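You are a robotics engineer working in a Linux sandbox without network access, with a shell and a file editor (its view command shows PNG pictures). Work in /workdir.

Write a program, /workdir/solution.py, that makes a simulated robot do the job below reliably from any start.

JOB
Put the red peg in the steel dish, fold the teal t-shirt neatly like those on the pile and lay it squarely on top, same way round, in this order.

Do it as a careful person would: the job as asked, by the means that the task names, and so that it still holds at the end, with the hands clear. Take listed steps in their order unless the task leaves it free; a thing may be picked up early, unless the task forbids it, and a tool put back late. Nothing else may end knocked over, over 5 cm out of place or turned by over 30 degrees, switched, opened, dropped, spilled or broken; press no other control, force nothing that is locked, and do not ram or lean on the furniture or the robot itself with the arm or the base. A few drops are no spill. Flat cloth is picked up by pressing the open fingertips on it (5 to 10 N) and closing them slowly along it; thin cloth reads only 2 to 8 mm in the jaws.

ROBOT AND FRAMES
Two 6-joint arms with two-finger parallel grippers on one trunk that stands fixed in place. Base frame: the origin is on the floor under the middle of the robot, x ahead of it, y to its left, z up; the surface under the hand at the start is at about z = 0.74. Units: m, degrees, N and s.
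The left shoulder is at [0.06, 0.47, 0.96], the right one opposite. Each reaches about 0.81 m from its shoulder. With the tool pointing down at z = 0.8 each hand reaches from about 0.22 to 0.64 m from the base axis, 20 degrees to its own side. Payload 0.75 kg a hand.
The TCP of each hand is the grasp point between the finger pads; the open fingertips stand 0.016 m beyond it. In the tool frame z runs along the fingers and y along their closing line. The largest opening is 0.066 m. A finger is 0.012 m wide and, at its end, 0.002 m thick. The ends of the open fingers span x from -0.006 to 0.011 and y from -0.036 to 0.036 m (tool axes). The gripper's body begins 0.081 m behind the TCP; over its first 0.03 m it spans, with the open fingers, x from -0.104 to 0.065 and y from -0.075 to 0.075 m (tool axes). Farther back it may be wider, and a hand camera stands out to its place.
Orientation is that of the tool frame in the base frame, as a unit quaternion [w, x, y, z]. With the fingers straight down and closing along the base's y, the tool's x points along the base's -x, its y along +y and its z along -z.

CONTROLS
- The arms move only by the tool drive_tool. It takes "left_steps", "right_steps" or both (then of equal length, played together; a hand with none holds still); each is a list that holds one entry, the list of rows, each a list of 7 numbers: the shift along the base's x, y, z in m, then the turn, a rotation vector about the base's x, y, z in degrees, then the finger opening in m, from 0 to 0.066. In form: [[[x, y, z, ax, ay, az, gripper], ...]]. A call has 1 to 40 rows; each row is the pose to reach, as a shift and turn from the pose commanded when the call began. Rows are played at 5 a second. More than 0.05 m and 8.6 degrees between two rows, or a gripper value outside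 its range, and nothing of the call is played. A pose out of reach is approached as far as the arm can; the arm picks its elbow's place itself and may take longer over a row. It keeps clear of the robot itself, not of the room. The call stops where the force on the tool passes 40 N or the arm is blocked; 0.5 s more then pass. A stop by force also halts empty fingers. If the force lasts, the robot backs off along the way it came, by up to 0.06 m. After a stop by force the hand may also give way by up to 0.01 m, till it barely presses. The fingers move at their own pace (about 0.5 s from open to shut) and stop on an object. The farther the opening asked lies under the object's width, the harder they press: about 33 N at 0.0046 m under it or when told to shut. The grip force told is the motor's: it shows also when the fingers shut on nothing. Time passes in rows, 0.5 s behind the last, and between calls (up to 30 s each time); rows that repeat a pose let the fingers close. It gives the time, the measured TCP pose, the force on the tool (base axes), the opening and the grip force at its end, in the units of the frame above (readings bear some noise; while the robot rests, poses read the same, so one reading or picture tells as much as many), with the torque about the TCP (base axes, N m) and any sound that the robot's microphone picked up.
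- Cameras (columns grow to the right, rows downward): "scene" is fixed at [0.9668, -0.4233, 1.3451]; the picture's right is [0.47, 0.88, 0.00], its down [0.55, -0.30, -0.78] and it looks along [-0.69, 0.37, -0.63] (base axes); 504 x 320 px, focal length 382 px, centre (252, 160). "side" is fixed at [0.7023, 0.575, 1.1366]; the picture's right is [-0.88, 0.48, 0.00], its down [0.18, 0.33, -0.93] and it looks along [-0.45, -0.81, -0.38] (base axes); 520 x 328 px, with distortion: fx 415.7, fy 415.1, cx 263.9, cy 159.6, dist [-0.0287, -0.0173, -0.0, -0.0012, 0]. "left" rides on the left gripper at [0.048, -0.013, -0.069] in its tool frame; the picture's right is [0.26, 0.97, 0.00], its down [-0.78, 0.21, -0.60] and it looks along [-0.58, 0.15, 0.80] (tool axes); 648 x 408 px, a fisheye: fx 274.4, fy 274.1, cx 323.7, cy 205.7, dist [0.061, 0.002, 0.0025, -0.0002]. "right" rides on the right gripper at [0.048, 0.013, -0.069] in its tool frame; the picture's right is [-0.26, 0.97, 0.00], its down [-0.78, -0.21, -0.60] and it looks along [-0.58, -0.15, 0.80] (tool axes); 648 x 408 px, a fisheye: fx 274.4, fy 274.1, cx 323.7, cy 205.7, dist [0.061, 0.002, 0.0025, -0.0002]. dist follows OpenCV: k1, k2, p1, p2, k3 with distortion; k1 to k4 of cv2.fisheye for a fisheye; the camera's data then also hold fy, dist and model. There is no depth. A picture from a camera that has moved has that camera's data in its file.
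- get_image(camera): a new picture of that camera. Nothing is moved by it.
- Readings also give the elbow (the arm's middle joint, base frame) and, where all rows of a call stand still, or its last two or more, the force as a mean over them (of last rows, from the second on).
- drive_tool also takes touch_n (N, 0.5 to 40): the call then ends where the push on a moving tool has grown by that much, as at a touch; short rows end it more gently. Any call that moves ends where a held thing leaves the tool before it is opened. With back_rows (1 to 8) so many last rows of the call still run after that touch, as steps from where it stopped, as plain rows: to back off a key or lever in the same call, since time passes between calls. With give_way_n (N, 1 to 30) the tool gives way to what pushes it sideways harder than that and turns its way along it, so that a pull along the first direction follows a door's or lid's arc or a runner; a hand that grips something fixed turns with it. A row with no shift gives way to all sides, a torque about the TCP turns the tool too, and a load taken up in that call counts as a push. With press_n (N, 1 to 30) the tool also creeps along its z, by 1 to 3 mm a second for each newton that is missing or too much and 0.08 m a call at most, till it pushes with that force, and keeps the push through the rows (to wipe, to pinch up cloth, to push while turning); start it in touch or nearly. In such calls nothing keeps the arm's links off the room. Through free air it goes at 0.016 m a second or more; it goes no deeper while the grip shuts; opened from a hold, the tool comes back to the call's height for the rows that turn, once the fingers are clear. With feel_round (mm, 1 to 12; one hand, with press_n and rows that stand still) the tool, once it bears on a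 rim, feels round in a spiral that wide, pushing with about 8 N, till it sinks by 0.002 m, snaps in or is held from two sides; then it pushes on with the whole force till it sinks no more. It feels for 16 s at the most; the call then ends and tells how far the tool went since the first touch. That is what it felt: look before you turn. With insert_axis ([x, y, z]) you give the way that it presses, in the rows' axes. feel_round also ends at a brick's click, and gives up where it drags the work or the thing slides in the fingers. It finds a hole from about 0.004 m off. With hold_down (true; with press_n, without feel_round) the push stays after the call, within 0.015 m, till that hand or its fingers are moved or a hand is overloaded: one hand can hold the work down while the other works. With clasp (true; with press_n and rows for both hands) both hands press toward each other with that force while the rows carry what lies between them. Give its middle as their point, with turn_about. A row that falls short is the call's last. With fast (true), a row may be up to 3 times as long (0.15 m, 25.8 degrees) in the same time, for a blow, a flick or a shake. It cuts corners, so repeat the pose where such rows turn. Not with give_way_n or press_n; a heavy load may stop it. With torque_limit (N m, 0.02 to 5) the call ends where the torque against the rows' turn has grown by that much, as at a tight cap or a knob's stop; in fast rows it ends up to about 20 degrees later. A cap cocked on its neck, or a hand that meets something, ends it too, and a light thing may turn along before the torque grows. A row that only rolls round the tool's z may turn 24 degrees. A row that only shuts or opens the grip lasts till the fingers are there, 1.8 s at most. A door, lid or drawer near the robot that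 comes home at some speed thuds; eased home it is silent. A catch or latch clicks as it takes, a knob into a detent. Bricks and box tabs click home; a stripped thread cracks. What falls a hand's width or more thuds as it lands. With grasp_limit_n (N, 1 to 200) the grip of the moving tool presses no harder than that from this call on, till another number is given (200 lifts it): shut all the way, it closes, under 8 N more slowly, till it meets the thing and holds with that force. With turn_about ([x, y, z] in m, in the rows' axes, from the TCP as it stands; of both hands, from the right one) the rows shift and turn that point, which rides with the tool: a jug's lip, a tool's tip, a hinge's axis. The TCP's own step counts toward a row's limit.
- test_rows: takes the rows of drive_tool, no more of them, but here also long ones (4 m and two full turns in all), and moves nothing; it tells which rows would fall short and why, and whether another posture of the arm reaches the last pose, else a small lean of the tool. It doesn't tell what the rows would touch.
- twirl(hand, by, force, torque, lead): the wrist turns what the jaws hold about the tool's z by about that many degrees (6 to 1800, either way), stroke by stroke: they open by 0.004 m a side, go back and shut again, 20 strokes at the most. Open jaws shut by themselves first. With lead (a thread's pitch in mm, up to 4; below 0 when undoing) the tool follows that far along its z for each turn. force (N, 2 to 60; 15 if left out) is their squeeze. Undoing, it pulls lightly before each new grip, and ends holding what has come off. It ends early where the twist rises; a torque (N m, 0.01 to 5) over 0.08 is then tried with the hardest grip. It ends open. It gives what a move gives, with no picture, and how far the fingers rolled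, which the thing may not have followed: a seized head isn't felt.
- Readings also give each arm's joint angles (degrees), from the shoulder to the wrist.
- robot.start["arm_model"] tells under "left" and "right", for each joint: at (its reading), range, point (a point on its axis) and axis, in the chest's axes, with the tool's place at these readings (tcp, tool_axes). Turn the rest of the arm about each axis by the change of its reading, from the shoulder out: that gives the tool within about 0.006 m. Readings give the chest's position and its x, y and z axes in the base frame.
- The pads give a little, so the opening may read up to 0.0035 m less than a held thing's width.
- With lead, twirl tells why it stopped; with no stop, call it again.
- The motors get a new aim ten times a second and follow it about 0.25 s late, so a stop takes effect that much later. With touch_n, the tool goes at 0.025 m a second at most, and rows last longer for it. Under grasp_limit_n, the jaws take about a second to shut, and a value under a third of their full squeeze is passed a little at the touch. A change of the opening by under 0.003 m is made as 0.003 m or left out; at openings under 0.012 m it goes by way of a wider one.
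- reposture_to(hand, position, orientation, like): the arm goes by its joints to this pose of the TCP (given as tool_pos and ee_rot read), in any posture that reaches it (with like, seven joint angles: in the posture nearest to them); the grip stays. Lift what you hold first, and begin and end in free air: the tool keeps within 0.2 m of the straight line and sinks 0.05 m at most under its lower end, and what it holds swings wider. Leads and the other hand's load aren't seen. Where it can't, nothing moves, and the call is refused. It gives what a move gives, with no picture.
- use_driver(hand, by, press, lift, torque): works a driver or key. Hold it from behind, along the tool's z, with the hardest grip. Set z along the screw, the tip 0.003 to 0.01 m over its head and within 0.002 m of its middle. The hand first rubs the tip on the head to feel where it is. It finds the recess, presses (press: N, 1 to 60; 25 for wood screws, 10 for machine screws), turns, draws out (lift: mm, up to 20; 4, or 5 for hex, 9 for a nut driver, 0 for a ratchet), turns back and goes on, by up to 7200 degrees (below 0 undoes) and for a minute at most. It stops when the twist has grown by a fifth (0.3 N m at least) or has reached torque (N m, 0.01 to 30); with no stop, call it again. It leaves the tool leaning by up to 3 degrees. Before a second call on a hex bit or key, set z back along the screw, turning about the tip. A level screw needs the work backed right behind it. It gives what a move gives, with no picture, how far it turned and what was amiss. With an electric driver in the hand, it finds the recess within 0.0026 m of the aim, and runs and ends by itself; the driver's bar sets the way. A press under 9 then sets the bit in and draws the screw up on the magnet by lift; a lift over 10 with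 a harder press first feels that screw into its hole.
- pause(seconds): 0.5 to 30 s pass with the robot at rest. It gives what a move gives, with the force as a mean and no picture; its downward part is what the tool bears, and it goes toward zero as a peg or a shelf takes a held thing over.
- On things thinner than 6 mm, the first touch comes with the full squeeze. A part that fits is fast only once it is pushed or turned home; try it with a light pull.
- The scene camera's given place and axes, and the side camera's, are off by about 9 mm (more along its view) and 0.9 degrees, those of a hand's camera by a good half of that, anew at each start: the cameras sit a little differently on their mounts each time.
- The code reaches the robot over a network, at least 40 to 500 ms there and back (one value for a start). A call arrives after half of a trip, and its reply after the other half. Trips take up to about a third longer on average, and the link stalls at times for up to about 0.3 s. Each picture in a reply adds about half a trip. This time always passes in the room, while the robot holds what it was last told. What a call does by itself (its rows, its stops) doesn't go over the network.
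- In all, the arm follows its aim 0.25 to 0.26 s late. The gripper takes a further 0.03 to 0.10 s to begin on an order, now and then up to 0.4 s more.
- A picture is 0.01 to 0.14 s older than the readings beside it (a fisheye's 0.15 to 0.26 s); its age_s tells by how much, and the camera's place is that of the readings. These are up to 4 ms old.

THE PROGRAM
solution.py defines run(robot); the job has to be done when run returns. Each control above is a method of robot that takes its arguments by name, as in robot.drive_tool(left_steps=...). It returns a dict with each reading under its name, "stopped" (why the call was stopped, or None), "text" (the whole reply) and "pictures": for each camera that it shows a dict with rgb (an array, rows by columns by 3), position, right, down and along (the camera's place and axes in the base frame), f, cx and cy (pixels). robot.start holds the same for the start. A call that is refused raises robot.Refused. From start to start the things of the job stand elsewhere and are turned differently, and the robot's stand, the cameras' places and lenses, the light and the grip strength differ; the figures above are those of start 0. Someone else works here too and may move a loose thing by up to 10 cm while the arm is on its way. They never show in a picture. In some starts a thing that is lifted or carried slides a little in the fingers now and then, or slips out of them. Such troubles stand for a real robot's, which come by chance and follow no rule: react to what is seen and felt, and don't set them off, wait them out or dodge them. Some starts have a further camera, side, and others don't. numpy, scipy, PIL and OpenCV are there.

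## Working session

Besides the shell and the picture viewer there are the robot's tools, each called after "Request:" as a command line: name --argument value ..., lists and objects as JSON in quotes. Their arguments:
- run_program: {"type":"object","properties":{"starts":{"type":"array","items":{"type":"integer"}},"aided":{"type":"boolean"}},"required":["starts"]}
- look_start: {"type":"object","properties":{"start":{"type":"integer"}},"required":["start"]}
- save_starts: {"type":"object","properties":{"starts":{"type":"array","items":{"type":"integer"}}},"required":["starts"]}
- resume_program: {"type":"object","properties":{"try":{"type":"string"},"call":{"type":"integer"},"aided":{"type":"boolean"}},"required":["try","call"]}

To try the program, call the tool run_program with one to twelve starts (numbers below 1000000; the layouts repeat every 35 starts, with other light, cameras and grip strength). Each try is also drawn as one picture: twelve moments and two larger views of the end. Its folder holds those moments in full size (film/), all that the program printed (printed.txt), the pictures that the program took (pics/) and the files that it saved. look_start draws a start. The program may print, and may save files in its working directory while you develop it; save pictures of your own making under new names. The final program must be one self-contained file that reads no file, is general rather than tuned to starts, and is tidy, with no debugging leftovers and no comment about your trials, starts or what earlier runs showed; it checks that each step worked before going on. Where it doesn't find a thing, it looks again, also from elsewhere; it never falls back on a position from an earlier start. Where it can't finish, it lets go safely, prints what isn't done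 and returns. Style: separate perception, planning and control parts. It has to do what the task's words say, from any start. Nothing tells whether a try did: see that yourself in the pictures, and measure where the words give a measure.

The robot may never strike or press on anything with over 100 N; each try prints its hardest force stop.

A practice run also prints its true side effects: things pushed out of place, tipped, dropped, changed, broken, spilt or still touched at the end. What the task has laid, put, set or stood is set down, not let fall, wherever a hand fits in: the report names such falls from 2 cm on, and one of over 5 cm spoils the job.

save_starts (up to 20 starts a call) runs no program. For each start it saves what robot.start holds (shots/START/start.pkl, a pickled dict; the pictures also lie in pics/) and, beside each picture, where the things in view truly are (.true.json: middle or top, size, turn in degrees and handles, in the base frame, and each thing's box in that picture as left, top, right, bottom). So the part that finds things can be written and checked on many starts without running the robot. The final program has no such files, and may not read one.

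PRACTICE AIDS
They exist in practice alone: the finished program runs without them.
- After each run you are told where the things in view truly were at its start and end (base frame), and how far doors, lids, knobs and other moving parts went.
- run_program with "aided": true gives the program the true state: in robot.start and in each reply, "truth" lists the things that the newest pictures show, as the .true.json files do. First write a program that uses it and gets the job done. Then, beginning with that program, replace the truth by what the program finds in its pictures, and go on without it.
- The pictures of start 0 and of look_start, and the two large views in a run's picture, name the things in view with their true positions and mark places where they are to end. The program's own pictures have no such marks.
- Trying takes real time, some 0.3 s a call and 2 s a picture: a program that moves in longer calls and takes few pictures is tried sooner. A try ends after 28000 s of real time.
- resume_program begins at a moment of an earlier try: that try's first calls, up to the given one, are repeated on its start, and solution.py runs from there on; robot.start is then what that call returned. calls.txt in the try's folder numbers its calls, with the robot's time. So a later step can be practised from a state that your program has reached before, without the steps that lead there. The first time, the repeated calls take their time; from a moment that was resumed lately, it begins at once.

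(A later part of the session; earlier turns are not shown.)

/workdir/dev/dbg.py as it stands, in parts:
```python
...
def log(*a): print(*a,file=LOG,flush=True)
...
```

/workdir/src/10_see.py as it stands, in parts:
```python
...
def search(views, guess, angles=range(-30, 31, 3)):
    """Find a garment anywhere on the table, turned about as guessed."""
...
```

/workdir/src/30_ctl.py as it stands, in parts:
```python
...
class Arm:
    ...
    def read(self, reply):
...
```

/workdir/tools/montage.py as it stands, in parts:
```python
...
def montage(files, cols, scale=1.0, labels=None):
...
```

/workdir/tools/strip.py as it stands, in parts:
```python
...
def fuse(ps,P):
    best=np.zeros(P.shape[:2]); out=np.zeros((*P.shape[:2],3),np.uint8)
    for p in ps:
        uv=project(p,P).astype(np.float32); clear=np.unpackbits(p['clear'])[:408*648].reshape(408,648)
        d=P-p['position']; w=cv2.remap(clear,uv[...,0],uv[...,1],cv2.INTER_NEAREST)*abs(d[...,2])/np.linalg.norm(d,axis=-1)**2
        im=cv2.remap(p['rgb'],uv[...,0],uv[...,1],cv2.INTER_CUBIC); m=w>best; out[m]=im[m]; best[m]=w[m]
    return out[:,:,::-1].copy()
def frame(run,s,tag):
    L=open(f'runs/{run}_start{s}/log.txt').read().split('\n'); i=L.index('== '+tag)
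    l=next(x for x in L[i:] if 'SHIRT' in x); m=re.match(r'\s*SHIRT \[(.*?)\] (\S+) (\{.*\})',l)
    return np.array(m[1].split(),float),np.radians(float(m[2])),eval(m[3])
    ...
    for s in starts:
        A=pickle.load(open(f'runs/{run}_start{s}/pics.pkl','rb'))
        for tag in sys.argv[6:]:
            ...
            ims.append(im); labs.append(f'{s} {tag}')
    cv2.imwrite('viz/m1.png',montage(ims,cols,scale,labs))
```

Request:
run_program --starts '[0,1,2,3,4,5,6,7,8,9,10,11]' --aided true

```text
start 0: the program ran to its end; ended at 208 s after 114 calls; force stops 0; side effects: child tee is still touched; picture: runs/021_start0/film.png
truly, at the start (base frame, m): red peg middle [0.318, -0.205, 0.748], turned -177.0 degrees; tee dish top [0.56, -0.35, 0.744], turned -90.0 degrees; teal t-shirt middle [0.492, 0.151, 0.742], its own corners (two of the hem, then the upper outer ends) [[0.312, -0.07, 0.742], [0.225, 0.252, 0.742], [0.537, 0.425, 0.743], [0.668, -0.062, 0.743]], the middle of its top edge [0.688, 0.204, 0.742], 100% lying open; folded orange t-shirt middle [0.345, -0.433, 0.792], turned -87.0 degrees; folded yellow t-shirt middle [0.358, -0.431, 0.771], turned -86.0 degrees; steel dish middle [0.56, -0.35, 0.754], turned -90.0 degrees; folded red t-shirt middle [0.351, -0.428, 0.75], turned -89.0 degrees; red peg box middle [0.43, -0.605, 0.755], turned -3.0 degrees; yellow laundry soap middle [0.295, -0.605, 0.755], turned 3.0 degrees; green starch box middle [0.42, -0.7, 0.756], turned 1.0 degrees; purple whitener bottle middle [0.53, -0.71, 0.775], turned -90.0 degrees
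truly, at the end (base frame, m): red peg middle [0.552, -0.352, 0.752], turned 88.0 degrees; tee dish top [0.559, -0.35, 0.744], turned -90.0 degrees; teal t-shirt middle [0.502, 0.093, 0.747], its own corners (two of the hem, then the upper outer ends) [[0.376, -0.082, 0.756], [0.288, 0.008, 0.744], [0.617, 0.156, 0.753], [0.555, 0.196, 0.778]], the middle of its top edge [0.617, 0.25, 0.742], 51% lying open; steel dish middle [0.559, -0.35, 0.754], turned -90.0 degrees; folded red t-shirt middle [0.351, -0.428, 0.75], turned -89.0 degrees; folded yellow t-shirt middle [0.358, -0.431, 0.771], turned -86.0 degrees; folded orange t-shirt middle [0.345, -0.433, 0.792], turned -87.0 degrees
EXC <run_path>.GiveUp: the cloth does not stay in the fingers

start 1: the program ran to its end; ended at 258 s after 168 calls; force stops 0; side effects: tee pile was pushed out of place; picture: runs/021_start1/film.png
truly, at the start (base frame, m): red peg middle [0.264, -0.159, 0.748], turned -177.0 degrees; tee dish top [0.56, -0.35, 0.744], turned -90.0 degrees; teal t-shirt middle [0.465, 0.13, 0.742], its own corners (two of the hem, then the upper outer ends) [[0.257, -0.065, 0.742], [0.214, 0.265, 0.742], [0.547, 0.395, 0.743], [0.611, -0.106, 0.743]], the middle of its top edge [0.666, 0.156, 0.742], 100% lying open; folded orange t-shirt middle [0.358, -0.343, 0.792], turned -92.0 degrees; folded yellow t-shirt middle [0.369, -0.346, 0.771], turned -91.0 degrees; folded red t-shirt middle [0.362, -0.342, 0.75], turned -93.0 degrees; steel dish middle [0.56, -0.35, 0.754], turned -90.0 degrees; red peg box middle [0.43, -0.605, 0.755], turned -3.0 degrees; yellow laundry soap middle [0.295, -0.605, 0.755], turned 3.0 degrees
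truly, at the end (base frame, m): red peg middle [0.556, -0.352, 0.752], turned 92.0 degrees; tee dish top [0.56, -0.35, 0.744], turned -90.0 degrees; teal t-shirt middle [0.345, -0.139, 0.816], its own corners (two of the hem, then the upper outer ends) [[0.446, -0.101, 0.807], [0.441, -0.221, 0.807], [0.386, -0.132, 0.812], [0.387, -0.192, 0.811]], the middle of its top edge [0.456, -0.136, 0.804], 26% lying open; steel dish middle [0.56, -0.35, 0.754], turned -90.0 degrees; red peg box middle [0.43, -0.605, 0.755], turned -3.0 degrees; folded orange t-shirt middle [0.35, -0.146, 0.792], turned -95.0 degrees; yellow laundry soap middle [0.295, -0.605, 0.755], turned 3.0 degrees; folded yellow t-shirt middle [0.365, -0.146, 0.771], turned -93.0 degrees; folded red t-shirt middle [0.361, -0.147, 0.75], turned -93.0 degrees; green starch box middle [0.42, -0.7, 0.756], turned 1.0 degrees; blue detergent bar middle [0.29, -0.7, 0.753], turned -2.0 degrees; purple whitener bottle middle [0.53, -0.71, 0.775], turned -90.0 degrees; green key cap middle [0.37, 0.485, 0.75], turned 180.0 degrees; silver key cap middle [0.295, 0.485, 0.75], turned 180.0 degrees

start 2: the program ran to its end; ended at 266 s after 170 calls; force stops 1, the hardest at 40 N; side effects: tee pile was pushed out of place; picture: runs/021_start2/film.png
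truly, at the start (base frame, m): red peg middle [0.306, -0.18, 0.748], turned 37.0 degrees; tee dish top [0.56, -0.35, 0.744], turned -90.0 degrees; teal t-shirt middle [0.471, 0.111, 0.742], its own corners (two of the hem, then the upper outer ends) [[0.265, -0.086, 0.742], [0.219, 0.243, 0.742], [0.55, 0.377, 0.743], [0.62, -0.123, 0.743]], the middle of its top edge [0.672, 0.139, 0.742], 100% lying open; folded orange t-shirt middle [0.347, -0.411, 0.792], turned -90.0 degrees; folded yellow t-shirt middle [0.36, -0.412, 0.771], turned -89.0 degrees; steel dish middle [0.56, -0.35, 0.754], turned -90.0 degrees; folded red t-shirt middle [0.351, -0.409, 0.75], turned -91.0 degrees; red peg box middle [0.43, -0.605, 0.755], turned -3.0 degrees; yellow laundry soap middle [0.295, -0.605, 0.755], turned 3.0 degrees; green starch box middle [0.42, -0.7, 0.756], turned 1.0 degrees; purple whitener bottle middle [0.53, -0.71, 0.775], turned -90.0 degrees
truly, at the end (base frame, m): red peg middle [0.549, -0.356, 0.752], turned -92.0 degrees; tee dish top [0.56, -0.35, 0.744], turned -90.0 degrees; teal t-shirt middle [0.357, -0.139, 0.816], its own corners (two of the hem, then the upper outer ends) [[0.456, -0.095, 0.811], [0.453, -0.196, 0.807], [0.41, -0.115, 0.813], [0.396, -0.186, 0.812]], the middle of its top edge [0.465, -0.144, 0.804], 26% lying open; steel dish middle [0.56, -0.35, 0.754], turned -90.0 degrees; red peg box middle [0.43, -0.605, 0.755], turned -3.0 degrees; folded orange t-shirt middle [0.355, -0.142, 0.792], turned -90.0 degrees; yellow laundry soap middle [0.295, -0.605, 0.755], turned 3.0 degrees; folded yellow t-shirt middle [0.368, -0.142, 0.771], turned -89.0 degrees; folded red t-shirt middle [0.36, -0.151, 0.75], turned -91.0 degrees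; green starch box middle [0.42, -0.7, 0.756], turned 1.0 degrees; blue detergent bar middle [0.29, -0.7, 0.753], turned -2.0 degrees; purple whitener bottle middle [0.53, -0.71, 0.775], turned -90.0 degrees; green key cap middle [0.37, 0.485, 0.75], turned 180.0 degrees; silver key cap middle [0.295, 0.485, 0.75], turned 180.0 degrees; silver key cap middle [0.37, 0.54, 0.75], turned 180.0 degrees
truly, parts that move: brown carton left wall turns from 90 (shut) to 0 (open) degrees: 2 at the start, 2 to 2 on the way, 2 at the end; brown carton left bottom flap turns from 90 (shut) to 0 (open) degrees: 0 at the start, 0 to 0 on the way, 0 at the end; brown carton left top flap turns from 90 (shut) to 0 (open) degrees: 0 at the start, 0 to 0 on the way, 0 at the end

start 3: the program ran to its end; ended at 271 s after 172 calls; force stops 1, the hardest at 40 N; side effects: tee pile was pushed out of place; picture: runs/021_start3/film.png
truly, at the start (base frame, m): red peg middle [0.437, -0.194, 0.748], turned 38.0 degrees; tee dish top [0.56, -0.35, 0.744], turned -90.0 degrees; teal t-shirt middle [0.517, 0.13, 0.742], its own corners (two of the hem, then the upper outer ends) [[0.31, -0.066, 0.742], [0.265, 0.264, 0.742], [0.597, 0.395, 0.743], [0.665, -0.105, 0.743]], the middle of its top edge [0.718, 0.157, 0.742], 100% lying open; folded orange t-shirt middle [0.342, -0.424, 0.792], turned -88.0 degrees; folded yellow t-shirt middle [0.355, -0.423, 0.771], turned -87.0 degrees; folded red t-shirt middle [0.347, -0.42, 0.75], turned -90.0 degrees; steel dish middle [0.56, -0.35, 0.754], turned -90.0 degrees
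truly, at the end (base frame, m): red peg middle [0.555, -0.356, 0.752], turned -93.0 degrees; tee dish top [0.56, -0.35, 0.744], turned -90.0 degrees; teal t-shirt middle [0.332, -0.142, 0.815], its own corners (two of the hem, then the upper outer ends) [[0.41, -0.101, 0.822], [0.423, -0.215, 0.811], [0.376, -0.065, 0.819], [0.398, -0.183, 0.807]], the middle of its top edge [0.444, -0.113, 0.804], 27% lying open; steel dish middle [0.56, -0.35, 0.754], turned -90.0 degrees; red peg box middle [0.43, -0.605, 0.755], turned -3.0 degrees; yellow laundry soap middle [0.295, -0.605, 0.755], turned 3.0 degrees; folded orange t-shirt middle [0.337, -0.153, 0.792], turned -87.0 degrees; folded yellow t-shirt middle [0.351, -0.15, 0.771], turned -87.0 degrees; folded red t-shirt middle [0.346, -0.15, 0.75], turned -87.0 degrees; green starch box middle [0.42, -0.7, 0.756], turned 1.0 degrees; blue detergent bar middle [0.29, -0.7, 0.753], turned -2.0 degrees; purple whitener bottle middle [0.53, -0.71, 0.775], turned -90.0 degrees; green key cap middle [0.37, 0.485, 0.75], turned 180.0 degrees; silver key cap middle [0.295, 0.485, 0.75], turned 180.0 degrees
truly, parts that move: brown carton left wall turns from 90 (shut) to 0 (open) degrees: 2 at the start, 2 to 2 on the way, 2 at the end; brown carton left bottom flap turns from 90 (shut) to 0 (open) degrees: 0 at the start, 0 to 0 on the way, 0 at the end; brown carton left top flap turns from 90 (shut) to 0 (open) degrees: 0 at the start, 0 to 0 on the way, 0 at the end

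start 4: the program ran to its end; ended at 261 s after 170 calls; force stops 1, the hardest at 40 N; side effects: tee pile was pushed out of place; picture: runs/021_start4/film.png
truly, at the start (base frame, m): red peg middle [0.341, -0.177, 0.748], turned 46.0 degrees; tee dish top [0.51, -0.35, 0.744], turned -90.0 degrees; teal t-shirt middle [0.431, 0.15, 0.742], its own corners (two of the hem, then the upper outer ends) [[0.219, -0.041, 0.742], [0.183, 0.29, 0.742], [0.518, 0.413, 0.743], [0.573, -0.089, 0.743]], the middle of its top edge [0.633, 0.172, 0.742], 100% lying open; steel dish middle [0.51, -0.35, 0.754], turned -90.0 degrees; folded orange t-shirt middle [0.294, -0.401, 0.792], turned -92.0 degrees; red peg box middle [0.38, -0.605, 0.755], turned -3.0 degrees; folded yellow t-shirt middle [0.305, -0.403, 0.771], turned -91.0 degrees; folded red t-shirt middle [0.298, -0.4, 0.75], turned -93.0 degrees; purple whitener bottle middle [0.48, -0.71, 0.775], turned -90.0 degrees; green starch box middle [0.37, -0.7, 0.756], turned 1.0 degrees; yellow laundry soap middle [0.245, -0.605, 0.755], turned 3.0 degrees; blue detergent bar middle [0.24, -0.7, 0.753], turned -2.0 degrees; leaflet middle [0.714, -0.81, 0.873], turned -90.0 degrees
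truly, at the end (base frame, m): red peg middle [0.502, -0.358, 0.752], turned -89.0 degrees; tee dish top [0.509, -0.35, 0.744], turned -90.0 degrees; teal t-shirt middle [0.323, -0.136, 0.815], its own corners (two of the hem, then the upper outer ends) [[0.413, -0.036, 0.785], [0.417, -0.169, 0.807], [0.373, -0.067, 0.823], [0.376, -0.165, 0.81]], the middle of its top edge [0.427, -0.107, 0.804], 27% lying open; steel dish middle [0.509, -0.35, 0.754], turned -90.0 degrees; red peg box middle [0.38, -0.605, 0.755], turned -3.0 degrees; yellow laundry soap middle [0.245, -0.605, 0.755], turned 3.0 degrees; folded orange t-shirt middle [0.323, -0.156, 0.792], turned -81.0 degrees; folded yellow t-shirt middle [0.339, -0.151, 0.771], turned -85.0 degrees; folded red t-shirt middle [0.334, -0.152, 0.75], turned -87.0 degrees; green starch box middle [0.37, -0.7, 0.756], turned 1.0 degrees; blue detergent bar middle [0.24, -0.7, 0.753], turned -2.0 degrees; purple whitener bottle middle [0.48, -0.71, 0.775], turned -90.0 degrees; green key cap middle [0.32, 0.485, 0.75], turned 180.0 degrees; silver key cap middle [0.245, 0.485, 0.75], turned 180.0 degrees
truly, parts that move: brown carton left wall turns from 90 (shut) to 0 (open) degrees: 2 at the start, 2 to 2 on the way, 2 at the end; brown carton left bottom flap turns from 90 (shut) to 0 (open) degrees: 0 at the start, 0 to 0 on the way, 0 at the end; brown carton left top flap turns from 90 (shut) to 0 (open) degrees: 0 at the start, 0 to 0 on the way, 0 at the end

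start 5: the program ran to its end; ended at 309 s after 169 calls; force stops 1, the hardest at 40 N; side effects: tee pile was pushed out of place; picture: runs/021_start5/film.png
truly, at the start (base frame, m): red peg middle [0.348, -0.059, 0.748], turned -24.0 degrees; tee dish top [0.51, -0.3, 0.744], turned -90.0 degrees; teal t-shirt middle [0.462, 0.195, 0.742], its own corners (two of the hem, then the upper outer ends) [[0.244, 0.011, 0.742], [0.218, 0.343, 0.742], [0.557, 0.456, 0.743], [0.596, -0.047, 0.743]], the middle of its top edge [0.664, 0.211, 0.742], 100% lying open; folded orange t-shirt middle [0.299, -0.359, 0.792], turned -96.0 degrees; folded yellow t-shirt middle [0.309, -0.365, 0.771], turned -95.0 degrees; folded red t-shirt middle [0.303, -0.361, 0.75], turned -97.0 degrees; steel dish middle [0.51, -0.3, 0.754], turned -90.0 degrees
truly, at the end (base frame, m): red peg middle [0.504, -0.306, 0.752], turned -89.0 degrees; tee dish top [0.51, -0.3, 0.744], turned -90.0 degrees; teal t-shirt middle [0.337, -0.147, 0.816], its own corners (two of the hem, then the upper outer ends) [[0.438, -0.104, 0.807], [0.433, -0.217, 0.806], [0.391, -0.079, 0.82], [0.395, -0.203, 0.817]], the middle of its top edge [0.441, -0.131, 0.809], 26% lying open; red peg box middle [0.38, -0.555, 0.755], turned -3.0 degrees; steel dish middle [0.51, -0.3, 0.754], turned -90.0 degrees; yellow laundry soap middle [0.245, -0.555, 0.755], turned 3.0 degrees; folded orange t-shirt middle [0.333, -0.159, 0.792], turned -94.0 degrees; folded yellow t-shirt middle [0.346, -0.16, 0.771], turned -92.0 degrees; green starch box middle [0.37, -0.65, 0.756], turned 1.0 degrees; folded red t-shirt middle [0.339, -0.16, 0.75], turned -93.0 degrees; blue detergent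 bar middle [0.24, -0.65, 0.753], turned -2.0 degrees; purple whitener bottle middle [0.48, -0.66, 0.775], turned -90.0 degrees; brown carton left top flap middle [0.392, -0.815, 0.748], turned to 0.0 degrees (shut 90.0, open 0.0); brown carton left wall middle [0.31, -0.815, 0.748], turned to 2.0 degrees (shut 90.0, open 0.0)
truly, parts that move: brown carton left wall turns from 90 (shut) to 0 (open) degrees: 2 at the start, 2 to 2 on the way, 2 at the end; brown carton left bottom flap turns from 90 (shut) to 0 (open) degrees: 0 at the start, 0 to 0 on the way, 0 at the end; brown carton left top flap turns from 90 (shut) to 0 (open) degrees: 0 at the start, 0 to 0 on the way, 0 at the end

start 6: the program ran to its end; ended at 270 s after 169 calls; force stops 1, the hardest at 40 N; side effects: tee pile was pushed out of place; picture: runs/021_start6/film.png
truly, at the start (base frame, m): red peg middle [0.283, -0.172, 0.748], turned -126.0 degrees; tee dish top [0.56, -0.35, 0.744], turned -90.0 degrees; teal t-shirt middle [0.493, 0.182, 0.742], its own corners (two of the hem, then the upper outer ends) [[0.288, -0.016, 0.742], [0.24, 0.314, 0.742], [0.571, 0.448, 0.743], [0.643, -0.052, 0.743]], the middle of its top edge [0.694, 0.211, 0.742], 100% lying open; folded orange t-shirt middle [0.343, -0.39, 0.792], turned -87.0 degrees; folded yellow t-shirt middle [0.356, -0.388, 0.771], turned -86.0 degrees; folded red t-shirt middle [0.349, -0.385, 0.75], turned -88.0 degrees; steel dish middle [0.56, -0.35, 0.754], turned -90.0 degrees; yellow laundry soap middle [0.295, -0.605, 0.755], turned 3.0 degrees; red peg box middle [0.43, -0.605, 0.755], turned -3.0 degrees
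truly, at the end (base frame, m): red peg middle [0.554, -0.355, 0.752], turned 92.0 degrees; tee dish top [0.56, -0.35, 0.744], turned -90.0 degrees; teal t-shirt middle [0.331, -0.129, 0.813], its own corners (two of the hem, then the upper outer ends) [[0.412, -0.049, 0.795], [0.429, -0.188, 0.807], [0.38, -0.085, 0.815], [0.378, -0.184, 0.824]], the middle of its top edge [0.446, -0.094, 0.795], 28% lying open; steel dish middle [0.56, -0.35, 0.754], turned -90.0 degrees; folded orange t-shirt middle [0.33, -0.152, 0.792], turned -89.0 degrees; red peg box middle [0.43, -0.605, 0.755], turned -3.0 degrees; yellow laundry soap middle [0.295, -0.605, 0.755], turned 3.0 degrees; folded yellow t-shirt middle [0.349, -0.14, 0.771], turned -86.0 degrees; folded red t-shirt middle [0.344, -0.145, 0.75], turned -86.0 degrees; green starch box middle [0.42, -0.7, 0.756], turned 1.0 degrees; blue detergent bar middle [0.29, -0.7, 0.753], turned -2.0 degrees; purple whitener bottle middle [0.53, -0.71, 0.775], turned -90.0 degrees; green key cap middle [0.37, 0.485, 0.75], turned 180.0 degrees; silver key cap middle [0.295, 0.485, 0.75], turned 180.0 degrees
truly, parts that move: brown carton left wall turns from 90 (shut) to 0 (open) degrees: 2 at the start, 2 to 2 on the way, 2 at the end; brown carton left bottom flap turns from 90 (shut) to 0 (open) degrees: 0 at the start, 0 to 0 on the way, 0 at the end; brown carton left top flap turns from 90 (shut) to 0 (open) degrees: 0 at the start, 0 to 0 on the way, 0 at the end

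start 7: the program ran to its end; ended at 291 s after 170 calls; force stops 1, the hardest at 40 N; side effects: tee pile was pushed out of place; picture: runs/021_start7/film.png
truly, at the start (base frame, m): red peg middle [0.386, -0.184, 0.748], turned 26.0 degrees; tee dish top [0.51, -0.35, 0.744], turned -90.0 degrees; teal t-shirt middle [0.453, 0.11, 0.742], its own corners (two of the hem, then the upper outer ends) [[0.254, -0.095, 0.742], [0.196, 0.233, 0.742], [0.522, 0.378, 0.743], [0.61, -0.118, 0.743]], the middle of its top edge [0.653, 0.145, 0.742], 100% lying open; folded orange t-shirt middle [0.302, -0.422, 0.792], turned -91.0 degrees; folded yellow t-shirt middle [0.313, -0.425, 0.771], turned -90.0 degrees; steel dish middle [0.51, -0.35, 0.754], turned -90.0 degrees; folded red t-shirt middle [0.306, -0.421, 0.75], turned -93.0 degrees; red peg box middle [0.38, -0.605, 0.755], turned -3.0 degrees; yellow laundry soap middle [0.245, -0.605, 0.755], turned 3.0 degrees
truly, at the end (base frame, m): red peg middle [0.506, -0.351, 0.752], turned -87.0 degrees; tee dish top [0.51, -0.35, 0.744], turned -90.0 degrees; teal t-shirt middle [0.31, -0.152, 0.817], its own corners (two of the hem, then the upper outer ends) [[0.402, -0.081, 0.804], [0.39, -0.233, 0.811], [0.369, -0.1, 0.822], [0.334, -0.173, 0.812]], the middle of its top edge [0.417, -0.147, 0.805], 25% lying open; steel dish middle [0.51, -0.35, 0.754], turned -90.0 degrees; red peg box middle [0.38, -0.605, 0.755], turned -3.0 degrees; folded orange t-shirt middle [0.328, -0.154, 0.792], turned -92.0 degrees; folded yellow t-shirt middle [0.344, -0.15, 0.771], turned -90.0 degrees; yellow laundry soap middle [0.245, -0.605, 0.755], turned 3.0 degrees; folded red t-shirt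 middle [0.337, -0.15, 0.75], turned -91.0 degrees; green starch box middle [0.37, -0.7, 0.756], turned 1.0 degrees; blue detergent bar middle [0.24, -0.7, 0.753], turned -2.0 degrees; purple whitener bottle middle [0.48, -0.71, 0.775], turned -90.0 degrees; green key cap middle [0.32, 0.485, 0.75], turned 180.0 degrees; silver key cap middle [0.245, 0.485, 0.75], turned 180.0 degrees
truly, parts that move: brown carton left wall turns from 90 (shut) to 0 (open) degrees: 2 at the start, 2 to 2 on the way, 2 at the end; brown carton left bottom flap turns from 90 (shut) to 0 (open) degrees: 0 at the start, 0 to 0 on the way, 0 at the end; brown carton left top flap turns from 90 (shut) to 0 (open) degrees: 0 at the start, 0 to 0 on the way, 0 at the end

start 8: the program ran to its end; ended at 244 s after 169 calls; force stops 0; side effects: tee pile was pushed out of place; picture: runs/021_start8/film.png
truly, at the start (base frame, m): red peg middle [0.49, -0.211, 0.748], turned -106.0 degrees; tee dish top [0.56, -0.35, 0.744], turned -90.0 degrees; teal t-shirt middle [0.498, 0.147, 0.742], its own corners (two of the hem, then the upper outer ends) [[0.321, -0.077, 0.742], [0.23, 0.243, 0.742], [0.539, 0.421, 0.743], [0.677, -0.065, 0.743]], the middle of its top edge [0.693, 0.202, 0.742], 100% lying open; folded orange t-shirt middle [0.344, -0.417, 0.792], turned -94.0 degrees; folded yellow t-shirt middle [0.354, -0.422, 0.771], turned -93.0 degrees; folded red t-shirt middle [0.348, -0.418, 0.75], turned -95.0 degrees; steel dish middle [0.56, -0.35, 0.754], turned -90.0 degrees; red peg box middle [0.43, -0.605, 0.755], turned -3.0 degrees; yellow laundry soap middle [0.295, -0.605, 0.755], turned 3.0 degrees
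truly, at the end (base frame, m): red peg middle [0.559, -0.356, 0.752], turned 91.0 degrees; tee dish top [0.56, -0.35, 0.744], turned -90.0 degrees; teal t-shirt middle [0.353, -0.154, 0.815], its own corners (two of the hem, then the upper outer ends) [[0.456, -0.09, 0.808], [0.451, -0.248, 0.808], [0.385, -0.106, 0.818], [0.382, -0.198, 0.807]], the middle of its top edge [0.47, -0.146, 0.802], 29% lying open; steel dish middle [0.56, -0.35, 0.754], turned -90.0 degrees; red peg box middle [0.43, -0.605, 0.755], turned -3.0 degrees; yellow laundry soap middle [0.295, -0.605, 0.755], turned 3.0 degrees; folded orange t-shirt middle [0.353, -0.155, 0.792], turned -92.0 degrees; folded yellow t-shirt middle [0.364, -0.157, 0.771], turned -92.0 degrees; folded red t-shirt middle [0.361, -0.154, 0.75], turned -92.0 degrees; green starch box middle [0.42, -0.7, 0.756], turned 1.0 degrees; blue detergent bar middle [0.29, -0.7, 0.753], turned -2.0 degrees; purple whitener bottle middle [0.53, -0.71, 0.775], turned -90.0 degrees; green key cap middle [0.37, 0.485, 0.75], turned 180.0 degrees; silver key cap middle [0.295, 0.485, 0.75], turned 180.0 degrees
truly, parts that move: brown carton left wall turns from 90 (shut) to 0 (open) degrees: 2 at the start, 2 to 2 on the way, 2 at the end; brown carton left bottom flap turns from 90 (shut) to 0 (open) degrees: 0 at the start, 0 to 0 on the way, 0 at the end; brown carton left top flap turns from 90 (shut) to 0 (open) degrees: 0 at the start, 0 to 0 on the way, 0 at the end

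start 9: the program ran to its end; ended at 251 s after 169 calls; force stops 1, the hardest at 40 N; side effects: tee pile was pushed out of place; picture: runs/021_start9/film.png
truly, at the start (base frame, m): red peg middle [0.332, -0.154, 0.748], turned -148.0 degrees; tee dish top [0.51, -0.3, 0.744], turned -90.0 degrees; teal t-shirt middle [0.438, 0.18, 0.742], its own corners (two of the hem, then the upper outer ends) [[0.222, -0.006, 0.742], [0.193, 0.326, 0.742], [0.531, 0.442, 0.743], [0.574, -0.061, 0.743]], the middle of its top edge [0.64, 0.198, 0.742], 100% lying open; folded orange t-shirt middle [0.297, -0.328, 0.792], turned -95.0 degrees; folded yellow t-shirt middle [0.307, -0.334, 0.771], turned -94.0 degrees; folded red t-shirt middle [0.301, -0.33, 0.75], turned -97.0 degrees; steel dish middle [0.51, -0.3, 0.754], turned -90.0 degrees; red peg box middle [0.38, -0.555, 0.755], turned -3.0 degrees; yellow laundry soap middle [0.245, -0.555, 0.755], turned 3.0 degrees
truly, at the end (base frame, m): red peg middle [0.508, -0.305, 0.752], turned 93.0 degrees; tee dish top [0.51, -0.3, 0.744], turned -90.0 degrees; teal t-shirt middle [0.312, -0.129, 0.815], its own corners (two of the hem, then the upper outer ends) [[0.416, -0.117, 0.804], [0.411, -0.2, 0.82], [0.341, -0.054, 0.809], [0.346, -0.194, 0.819]], the middle of its top edge [0.42, -0.103, 0.806], 26% lying open; red peg box middle [0.38, -0.555, 0.755], turned -3.0 degrees; steel dish middle [0.51, -0.3, 0.754], turned -90.0 degrees; yellow laundry soap middle [0.245, -0.555, 0.755], turned 3.0 degrees; folded orange t-shirt middle [0.331, -0.144, 0.792], turned -93.0 degrees; folded yellow t-shirt middle [0.343, -0.146, 0.771], turned -92.0 degrees; folded red t-shirt middle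 [0.337, -0.147, 0.75], turned -93.0 degrees; green starch box middle [0.37, -0.65, 0.756], turned 1.0 degrees; purple whitener bottle middle [0.48, -0.66, 0.775], turned -90.0 degrees; blue detergent bar middle [0.24, -0.65, 0.753], turned -2.0 degrees; brown carton left top flap middle [0.392, -0.815, 0.748], turned to 0.0 degrees (shut 90.0, open 0.0); brown carton left wall middle [0.31, -0.815, 0.748], turned to 2.0 degrees (shut 90.0, open 0.0); green key cap middle [0.32, 0.535, 0.75], turned 180.0 degrees
truly, parts that move: brown carton left wall turns from 90 (shut) to 0 (open) degrees: 2 at the start, 2 to 2 on the way, 2 at the end; brown carton left bottom flap turns from 90 (shut) to 0 (open) degrees: 0 at the start, 0 to 0 on the way, 0 at the end; brown carton left top flap turns from 90 (shut) to 0 (open) degrees: 0 at the start, 0 to 0 on the way, 0 at the end

start 10: the program ran to its end; ended at 264 s after 176 calls; force stops 0; side effects: tee pile was pushed out of place; picture: runs/021_start10/film.png
truly, at the start (base frame, m): red peg middle [0.321, -0.154, 0.748], turned 130.0 degrees; tee dish top [0.51, -0.3, 0.744], turned -90.0 degrees; teal t-shirt middle [0.455, 0.173, 0.742], its own corners (two of the hem, then the upper outer ends) [[0.214, 0.022, 0.742], [0.235, 0.354, 0.742], [0.586, 0.418, 0.743], [0.554, -0.086, 0.743]], the middle of its top edge [0.658, 0.161, 0.742], 100% lying open; folded orange t-shirt middle [0.307, -0.352, 0.792], turned -90.0 degrees; folded yellow t-shirt middle [0.32, -0.353, 0.771], turned -89.0 degrees; folded red t-shirt middle [0.311, -0.35, 0.75], turned -91.0 degrees; steel dish middle [0.51, -0.3, 0.754], turned -90.0 degrees
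truly, at the end (base frame, m): red peg middle [0.505, -0.3, 0.752], turned 94.0 degrees; tee dish top [0.51, -0.3, 0.744], turned -90.0 degrees; teal t-shirt middle [0.313, -0.141, 0.816], its own corners (two of the hem, then the upper outer ends) [[0.417, -0.091, 0.807], [0.415, -0.221, 0.807], [0.37, -0.081, 0.828], [0.359, -0.194, 0.816]], the middle of its top edge [0.422, -0.123, 0.806], 27% lying open; red peg box middle [0.38, -0.555, 0.755], turned -3.0 degrees; steel dish middle [0.51, -0.3, 0.754], turned -90.0 degrees; yellow laundry soap middle [0.245, -0.555, 0.755], turned 3.0 degrees; folded orange t-shirt middle [0.306, -0.158, 0.792], turned -72.0 degrees; folded yellow t-shirt middle [0.323, -0.142, 0.771], turned -79.0 degrees; folded red t-shirt middle [0.319, -0.141, 0.75], turned -82.0 degrees; green starch box middle [0.37, -0.65, 0.756], turned 1.0 degrees; blue detergent bar middle [0.24, -0.65, 0.753], turned -2.0 degrees; purple whitener bottle middle [0.48, -0.66, 0.775], turned -90.0 degrees; brown carton left wall middle [0.31, -0.815, 0.748], turned to 2.0 degrees (shut 90.0, open 0.0); brown carton left top flap middle [0.392, -0.815, 0.748], turned to 0.0 degrees (shut 90.0, open 0.0)
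truly, parts that move: brown carton left wall turns from 90 (shut) to 0 (open) degrees: 2 at the start, 2 to 2 on the way, 2 at the end; brown carton left bottom flap turns from 90 (shut) to 0 (open) degrees: 0 at the start, 0 to 0 on the way, 0 at the end; brown carton left top flap turns from 90 (shut) to 0 (open) degrees: 0 at the start, 0 to 0 on the way, 0 at the end

start 11: the program ran to its end; ended at 278 s after 170 calls; force stops 1, the hardest at 40 N; side effects: tee pile was pushed out of place; picture: runs/021_start11/film.png
truly, at the start (base frame, m): red peg middle [0.444, -0.211, 0.748], turned -60.0 degrees; tee dish top [0.56, -0.35, 0.744], turned -90.0 degrees; teal t-shirt middle [0.471, 0.111, 0.742], its own corners (two of the hem, then the upper outer ends) [[0.265, -0.086, 0.742], [0.219, 0.243, 0.742], [0.55, 0.377, 0.743], [0.62, -0.123, 0.743]], the middle of its top edge [0.672, 0.139, 0.742], 100% lying open; folded orange t-shirt middle [0.344, -0.411, 0.792], turned -87.0 degrees; folded yellow t-shirt middle [0.357, -0.41, 0.771], turned -86.0 degrees; folded red t-shirt middle [0.351, -0.407, 0.75], turned -89.0 degrees; steel dish middle [0.56, -0.35, 0.754], turned -90.0 degrees; red peg box middle [0.43, -0.605, 0.755], turned -3.0 degrees; yellow laundry soap middle [0.295, -0.605, 0.755], turned 3.0 degrees
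truly, at the end (base frame, m): red peg middle [0.556, -0.349, 0.752], turned -89.0 degrees; tee dish top [0.56, -0.35, 0.744], turned -90.0 degrees; teal t-shirt middle [0.336, -0.149, 0.817], its own corners (two of the hem, then the upper outer ends) [[0.425, -0.083, 0.811], [0.436, -0.208, 0.809], [0.379, -0.074, 0.827], [0.377, -0.204, 0.811]], the middle of its top edge [0.446, -0.122, 0.804], 27% lying open; steel dish middle [0.56, -0.35, 0.754], turned -90.0 degrees; red peg box middle [0.43, -0.605, 0.755], turned -3.0 degrees; yellow laundry soap middle [0.295, -0.605, 0.755], turned 3.0 degrees; folded orange t-shirt middle [0.342, -0.156, 0.792], turned -85.0 degrees; folded yellow t-shirt middle [0.36, -0.143, 0.771], turned -84.0 degrees; folded red t-shirt middle [0.354, -0.143, 0.75], turned -85.0 degrees; green starch box middle [0.42, -0.7, 0.756], turned 1.0 degrees; blue detergent bar middle [0.29, -0.7, 0.753], turned -2.0 degrees; purple whitener bottle middle [0.53, -0.71, 0.775], turned -90.0 degrees; green key cap middle [0.37, 0.485, 0.75], turned 180.0 degrees; silver key cap middle [0.295, 0.485, 0.75], turned 180.0 degrees
truly, parts that move: brown carton left wall turns from 90 (shut) to 0 (open) degrees: 2 at the start, 2 to 2 on the way, 2 at the end; brown carton left bottom flap turns from 90 (shut) to 0 (open) degrees: 0 at the start, 0 to 0 on the way, 0 at the end; brown carton left top flap turns from 90 (shut) to 0 (open) degrees: 0 at the start, 0 to 0 on the way, 0 at the end
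```

```bash
cd /workdir; cat > tools/result.py <<'E'
import sys,pickle,re; sys.path.insert(0,'tools')
from geo import *; from montage import montage
from strip import fuse
# result.py run starts cols scale tag [pilefile]: top view in the top plate's true frame (from END lines or viz/piles.txt)
run,starts,cols,scale,tag=sys.argv[1],sys.argv[2].split(','),int(sys.argv[3]),float(sys.argv[4]),sys.argv[5]
ims=[];labs=[]
for s in starts:
    A=pickle.load(open(f'runs/{run}_start{s}/pics.pkl','rb')); L=open(f'runs/{run}_start{s}/log.txt').read().split('\n')
    E={(d:=eval(l[6:]))['name']:d for l in L if l.startswith('  END')}
    if 'folded orange t-shirt' in E: o=E['folded orange t-shirt']; c=np.array(o['centre'][:2]); a=np.radians(o['yaw']+90)
    else:
        m=[re.search(r'pile \(\(\[(.*?)\], (\S+)\)',l) for l in L if 'THINGS' in l][-1]; c=np.array(eval(m[1])); a=np.radians(float(m[2]))
    S,T=np.meshgrid(np.arange(.16,-.16,-.001),np.arange(.15,-.15,-.001),indexing='ij')
    P=np.stack([c[0]+S*np.cos(a)-T*np.sin(a),c[1]+S*np.sin(a)+T*np.cos(a),np.full_like(S,0.815)],-1)
    ps=[p for tg,k,p in A if tg==tag and k!='scene']
    if not ps: continue
    im=fuse(ps[-1:],P); im=np.clip(im*(150/np.percentile(im[80:240,80:220,1],60)),0,255).astype(np.uint8)
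    for tt in(-0.0945,0.0945): im[46:275:3,int((.15-tt)*1000)]=(0,0,255)
    for ss in(-0.1145,0.1145): im[int((.16-ss)*1000),55:245:3]=(0,0,255)
    ims.append(im); labs.append(s+' '+re.sub(r"[{}' ]|0(?=\.)",'',L[0]))
cv2.imwrite('viz/m1.png',montage(ims,cols,scale,labs))
E
python3 tools/result.py 021 1,2,3,4,5,6,7,8,9,10,11 4 1.25 "on pile"; grep -h "END.*teal" runs/021_start*/log.txt | cut -c1-200; grep -h grips runs/021_start*/log.txt; for s in 0 1 2 3 4 5 6 7 8 9 10 11; do awk '/^==/{t=$0} /!!|MISSED/{print FILENAME, t, substr($0,1,60)}' runs/021_start$s/log.txt; done
```

```text
  END {'name': 'teal t-shirt', 'centre': [0.345, -0.139, 0.816], 'corners': [[0.253, -0.214, 0.823], [0.452, -0.227, 0.818], [0.441, -0.047, 0.813], [0.253, -0.067, 0.829]], 'top_z': 0.842, 'own_corne
  END {'name': 'teal t-shirt', 'centre': [0.313, -0.141, 0.816], 'corners': [[0.221, -0.222, 0.825], [0.422, -0.221, 0.823], [0.409, -0.045, 0.808], [0.213, -0.075, 0.82]], 'top_z': 0.842, 'own_corner
  END {'name': 'teal t-shirt', 'centre': [0.336, -0.149, 0.817], 'corners': [[0.257, -0.241, 0.824], [0.461, -0.211, 0.812], [0.413, -0.039, 0.811], [0.237, -0.094, 0.826]], 'top_z': 0.849, 'own_corne
  END {'name': 'teal t-shirt', 'centre': [0.357, -0.139, 0.816], 'corners': [[0.441, -0.25, 0.804], [0.456, -0.043, 0.812], [0.27, -0.056, 0.82], [0.265, -0.208, 0.831]], 'top_z': 0.842, 'own_corners'
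  END {'name': 'teal t-shirt', 'centre': [0.332, -0.142, 0.815], 'corners': [[0.256, -0.234, 0.808], [0.459, -0.201, 0.812], [0.413, -0.033, 0.793], [0.238, -0.084, 0.832]], 'top_z': 0.843, 'own_corne
  END {'name': 'teal t-shirt', 'centre': [0.323, -0.136, 0.815], 'corners': [[0.239, -0.226, 0.828], [0.442, -0.207, 0.809], [0.395, -0.022, 0.81], [0.229, -0.079, 0.823]], 'top_z': 0.839, 'own_corner
  END {'name': 'teal t-shirt', 'centre': [0.337, -0.147, 0.816], 'corners': [[0.236, -0.216, 0.824], [0.415, -0.259, 0.812], [0.429, -0.05, 0.8], [0.238, -0.08, 0.821]], 'top_z': 0.839, 'own_corners':
  END {'name': 'teal t-shirt', 'centre': [0.331, -0.129, 0.813], 'corners': [[0.252, -0.231, 0.825], [0.452, -0.203, 0.807], [0.422, -0.029, 0.781], [0.237, -0.06, 0.818]], 'top_z': 0.852, 'own_corner
  END {'name': 'teal t-shirt', 'centre': [0.31, -0.152, 0.817], 'corners': [[0.226, -0.221, 0.833], [0.404, -0.246, 0.811], [0.408, -0.059, 0.808], [0.218, -0.08, 0.826]], 'top_z': 0.843, 'own_corners
  END {'name': 'teal t-shirt', 'centre': [0.353, -0.154, 0.815], 'corners': [[0.262, -0.244, 0.819], [0.45, -0.258, 0.814], [0.459, -0.067, 0.809], [0.265, -0.066, 0.829]], 'top_z': 0.843, 'own_corner
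  END {'name': 'teal t-shirt', 'centre': [0.312, -0.129, 0.815], 'corners': [[0.223, -0.211, 0.814], [0.426, -0.192, 0.819], [0.423, -0.056, 0.804], [0.224, -0.052, 0.823]], 'top_z': 0.844, 'own_corne
    grips, frames = self.pinch(places, 'half', lean=V.get('hlean', 5), tilts=dict.fromkeys(HANDS, -splay))
  grips [array([ 0.26, -0.04]), array([0.265, 0.04 ])] aside 0.003 length 0.182
  grips [array([ 0.264, -0.062]), array([0.277, 0.073])] aside 0.001 length 0.18
  grips [array([ 0.273, -0.057]), array([0.276, 0.049])] aside 0.005 length 0.173
  grips [array([ 0.271, -0.052]), array([0.281, 0.057])] aside 0.0 length 0.167
  grips [array([ 0.274, -0.061]), array([0.275, 0.053])] aside 0.006 length 0.17
  grips [array([ 0.263, -0.054]), array([0.268, 0.032])] aside -0.001 length 0.182
  grips [array([ 0.268, -0.069]), array([0.271, 0.05 ])] aside 0.005 length 0.177
  grips [array([ 0.275, -0.052]), array([0.275, 0.064])] aside 0.004 length 0.171
  grips [array([ 0.263, -0.041]), array([0.269, 0.047])] aside 0.003 length 0.18
  grips [array([ 0.275, -0.037]), array([0.28, 0.04])] aside 0.002 length 0.169
  grips [array([ 0.288, -0.066]), array([0.288, 0.042])] aside -0.001 length 0.158
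runs/021_start0/log.txt == near pinch   !! False stopped in row 3 (right hand): the held thing lef
runs/021_start0/log.txt == half hover   !! False None ["left hand out of reach, approached as far 
runs/021_start0/log.txt == half hover   !! False None ["left hand out of reach, approached as far 
runs/021_start0/log.txt == half pinch   MISSED ['left']
runs/021_start0/log.txt == half hover   !! False None ["left hand out of reach, approached as far 
runs/021_start0/log.txt == half hover   !! False None ["left hand out of reach, approached as far 
runs/021_start0/log.txt == half hover   !! False None ["left hand out of reach, approached as far 
runs/021_start0/log.txt == half pinch   MISSED ['left']
runs/021_start0/log.txt == half hover   !! False None ["left hand out of reach, approached as far 
runs/021_start0/log.txt == half hover   !! False None ["left hand out of reach, approached as far 
runs/021_start0/log.txt == half hover   !! False None ["left hand out of reach, approached as far 
runs/021_start0/log.txt == half pinch   MISSED ['left']
runs/021_start1/log.txt == strip   !! False None ['right hand out of reach, approached as far
runs/021_start2/log.txt == pile   !! False stopped in row 3 (right hand): the force on the t
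runs/021_start3/log.txt == strip   !! False None ['right hand out of reach, approached as far
runs/021_start3/log.txt == pile   !! False stopped in row 4 (right hand): the force on the t
runs/021_start4/log.txt == pile   !! False stopped in row 2 (right hand): the force on the t
runs/021_start5/log.txt == pile   !! False stopped in row 4 (right hand): the force on the t
runs/021_start6/log.txt == pile   !! False stopped in row 4 (right hand): the force on the t
runs/021_start7/log.txt == strip   !! False None ['right hand out of reach, approached as far
runs/021_start7/log.txt == pile   !! False stopped in row 3 (right hand): the force on the t
runs/021_start9/log.txt == strip   !! False None ['right hand out of reach, approached as far
runs/021_start9/log.txt == pile   !! False stopped in row 3 (right hand): the force on the t
runs/021_start10/log.txt == bundle pinch   MISSED ['right']
runs/021_start11/log.txt == strip   !! False None ['right hand out of reach, approached as far
runs/021_start11/log.txt == pile   !! False stopped in row 4 (right hand): the force on the t
```

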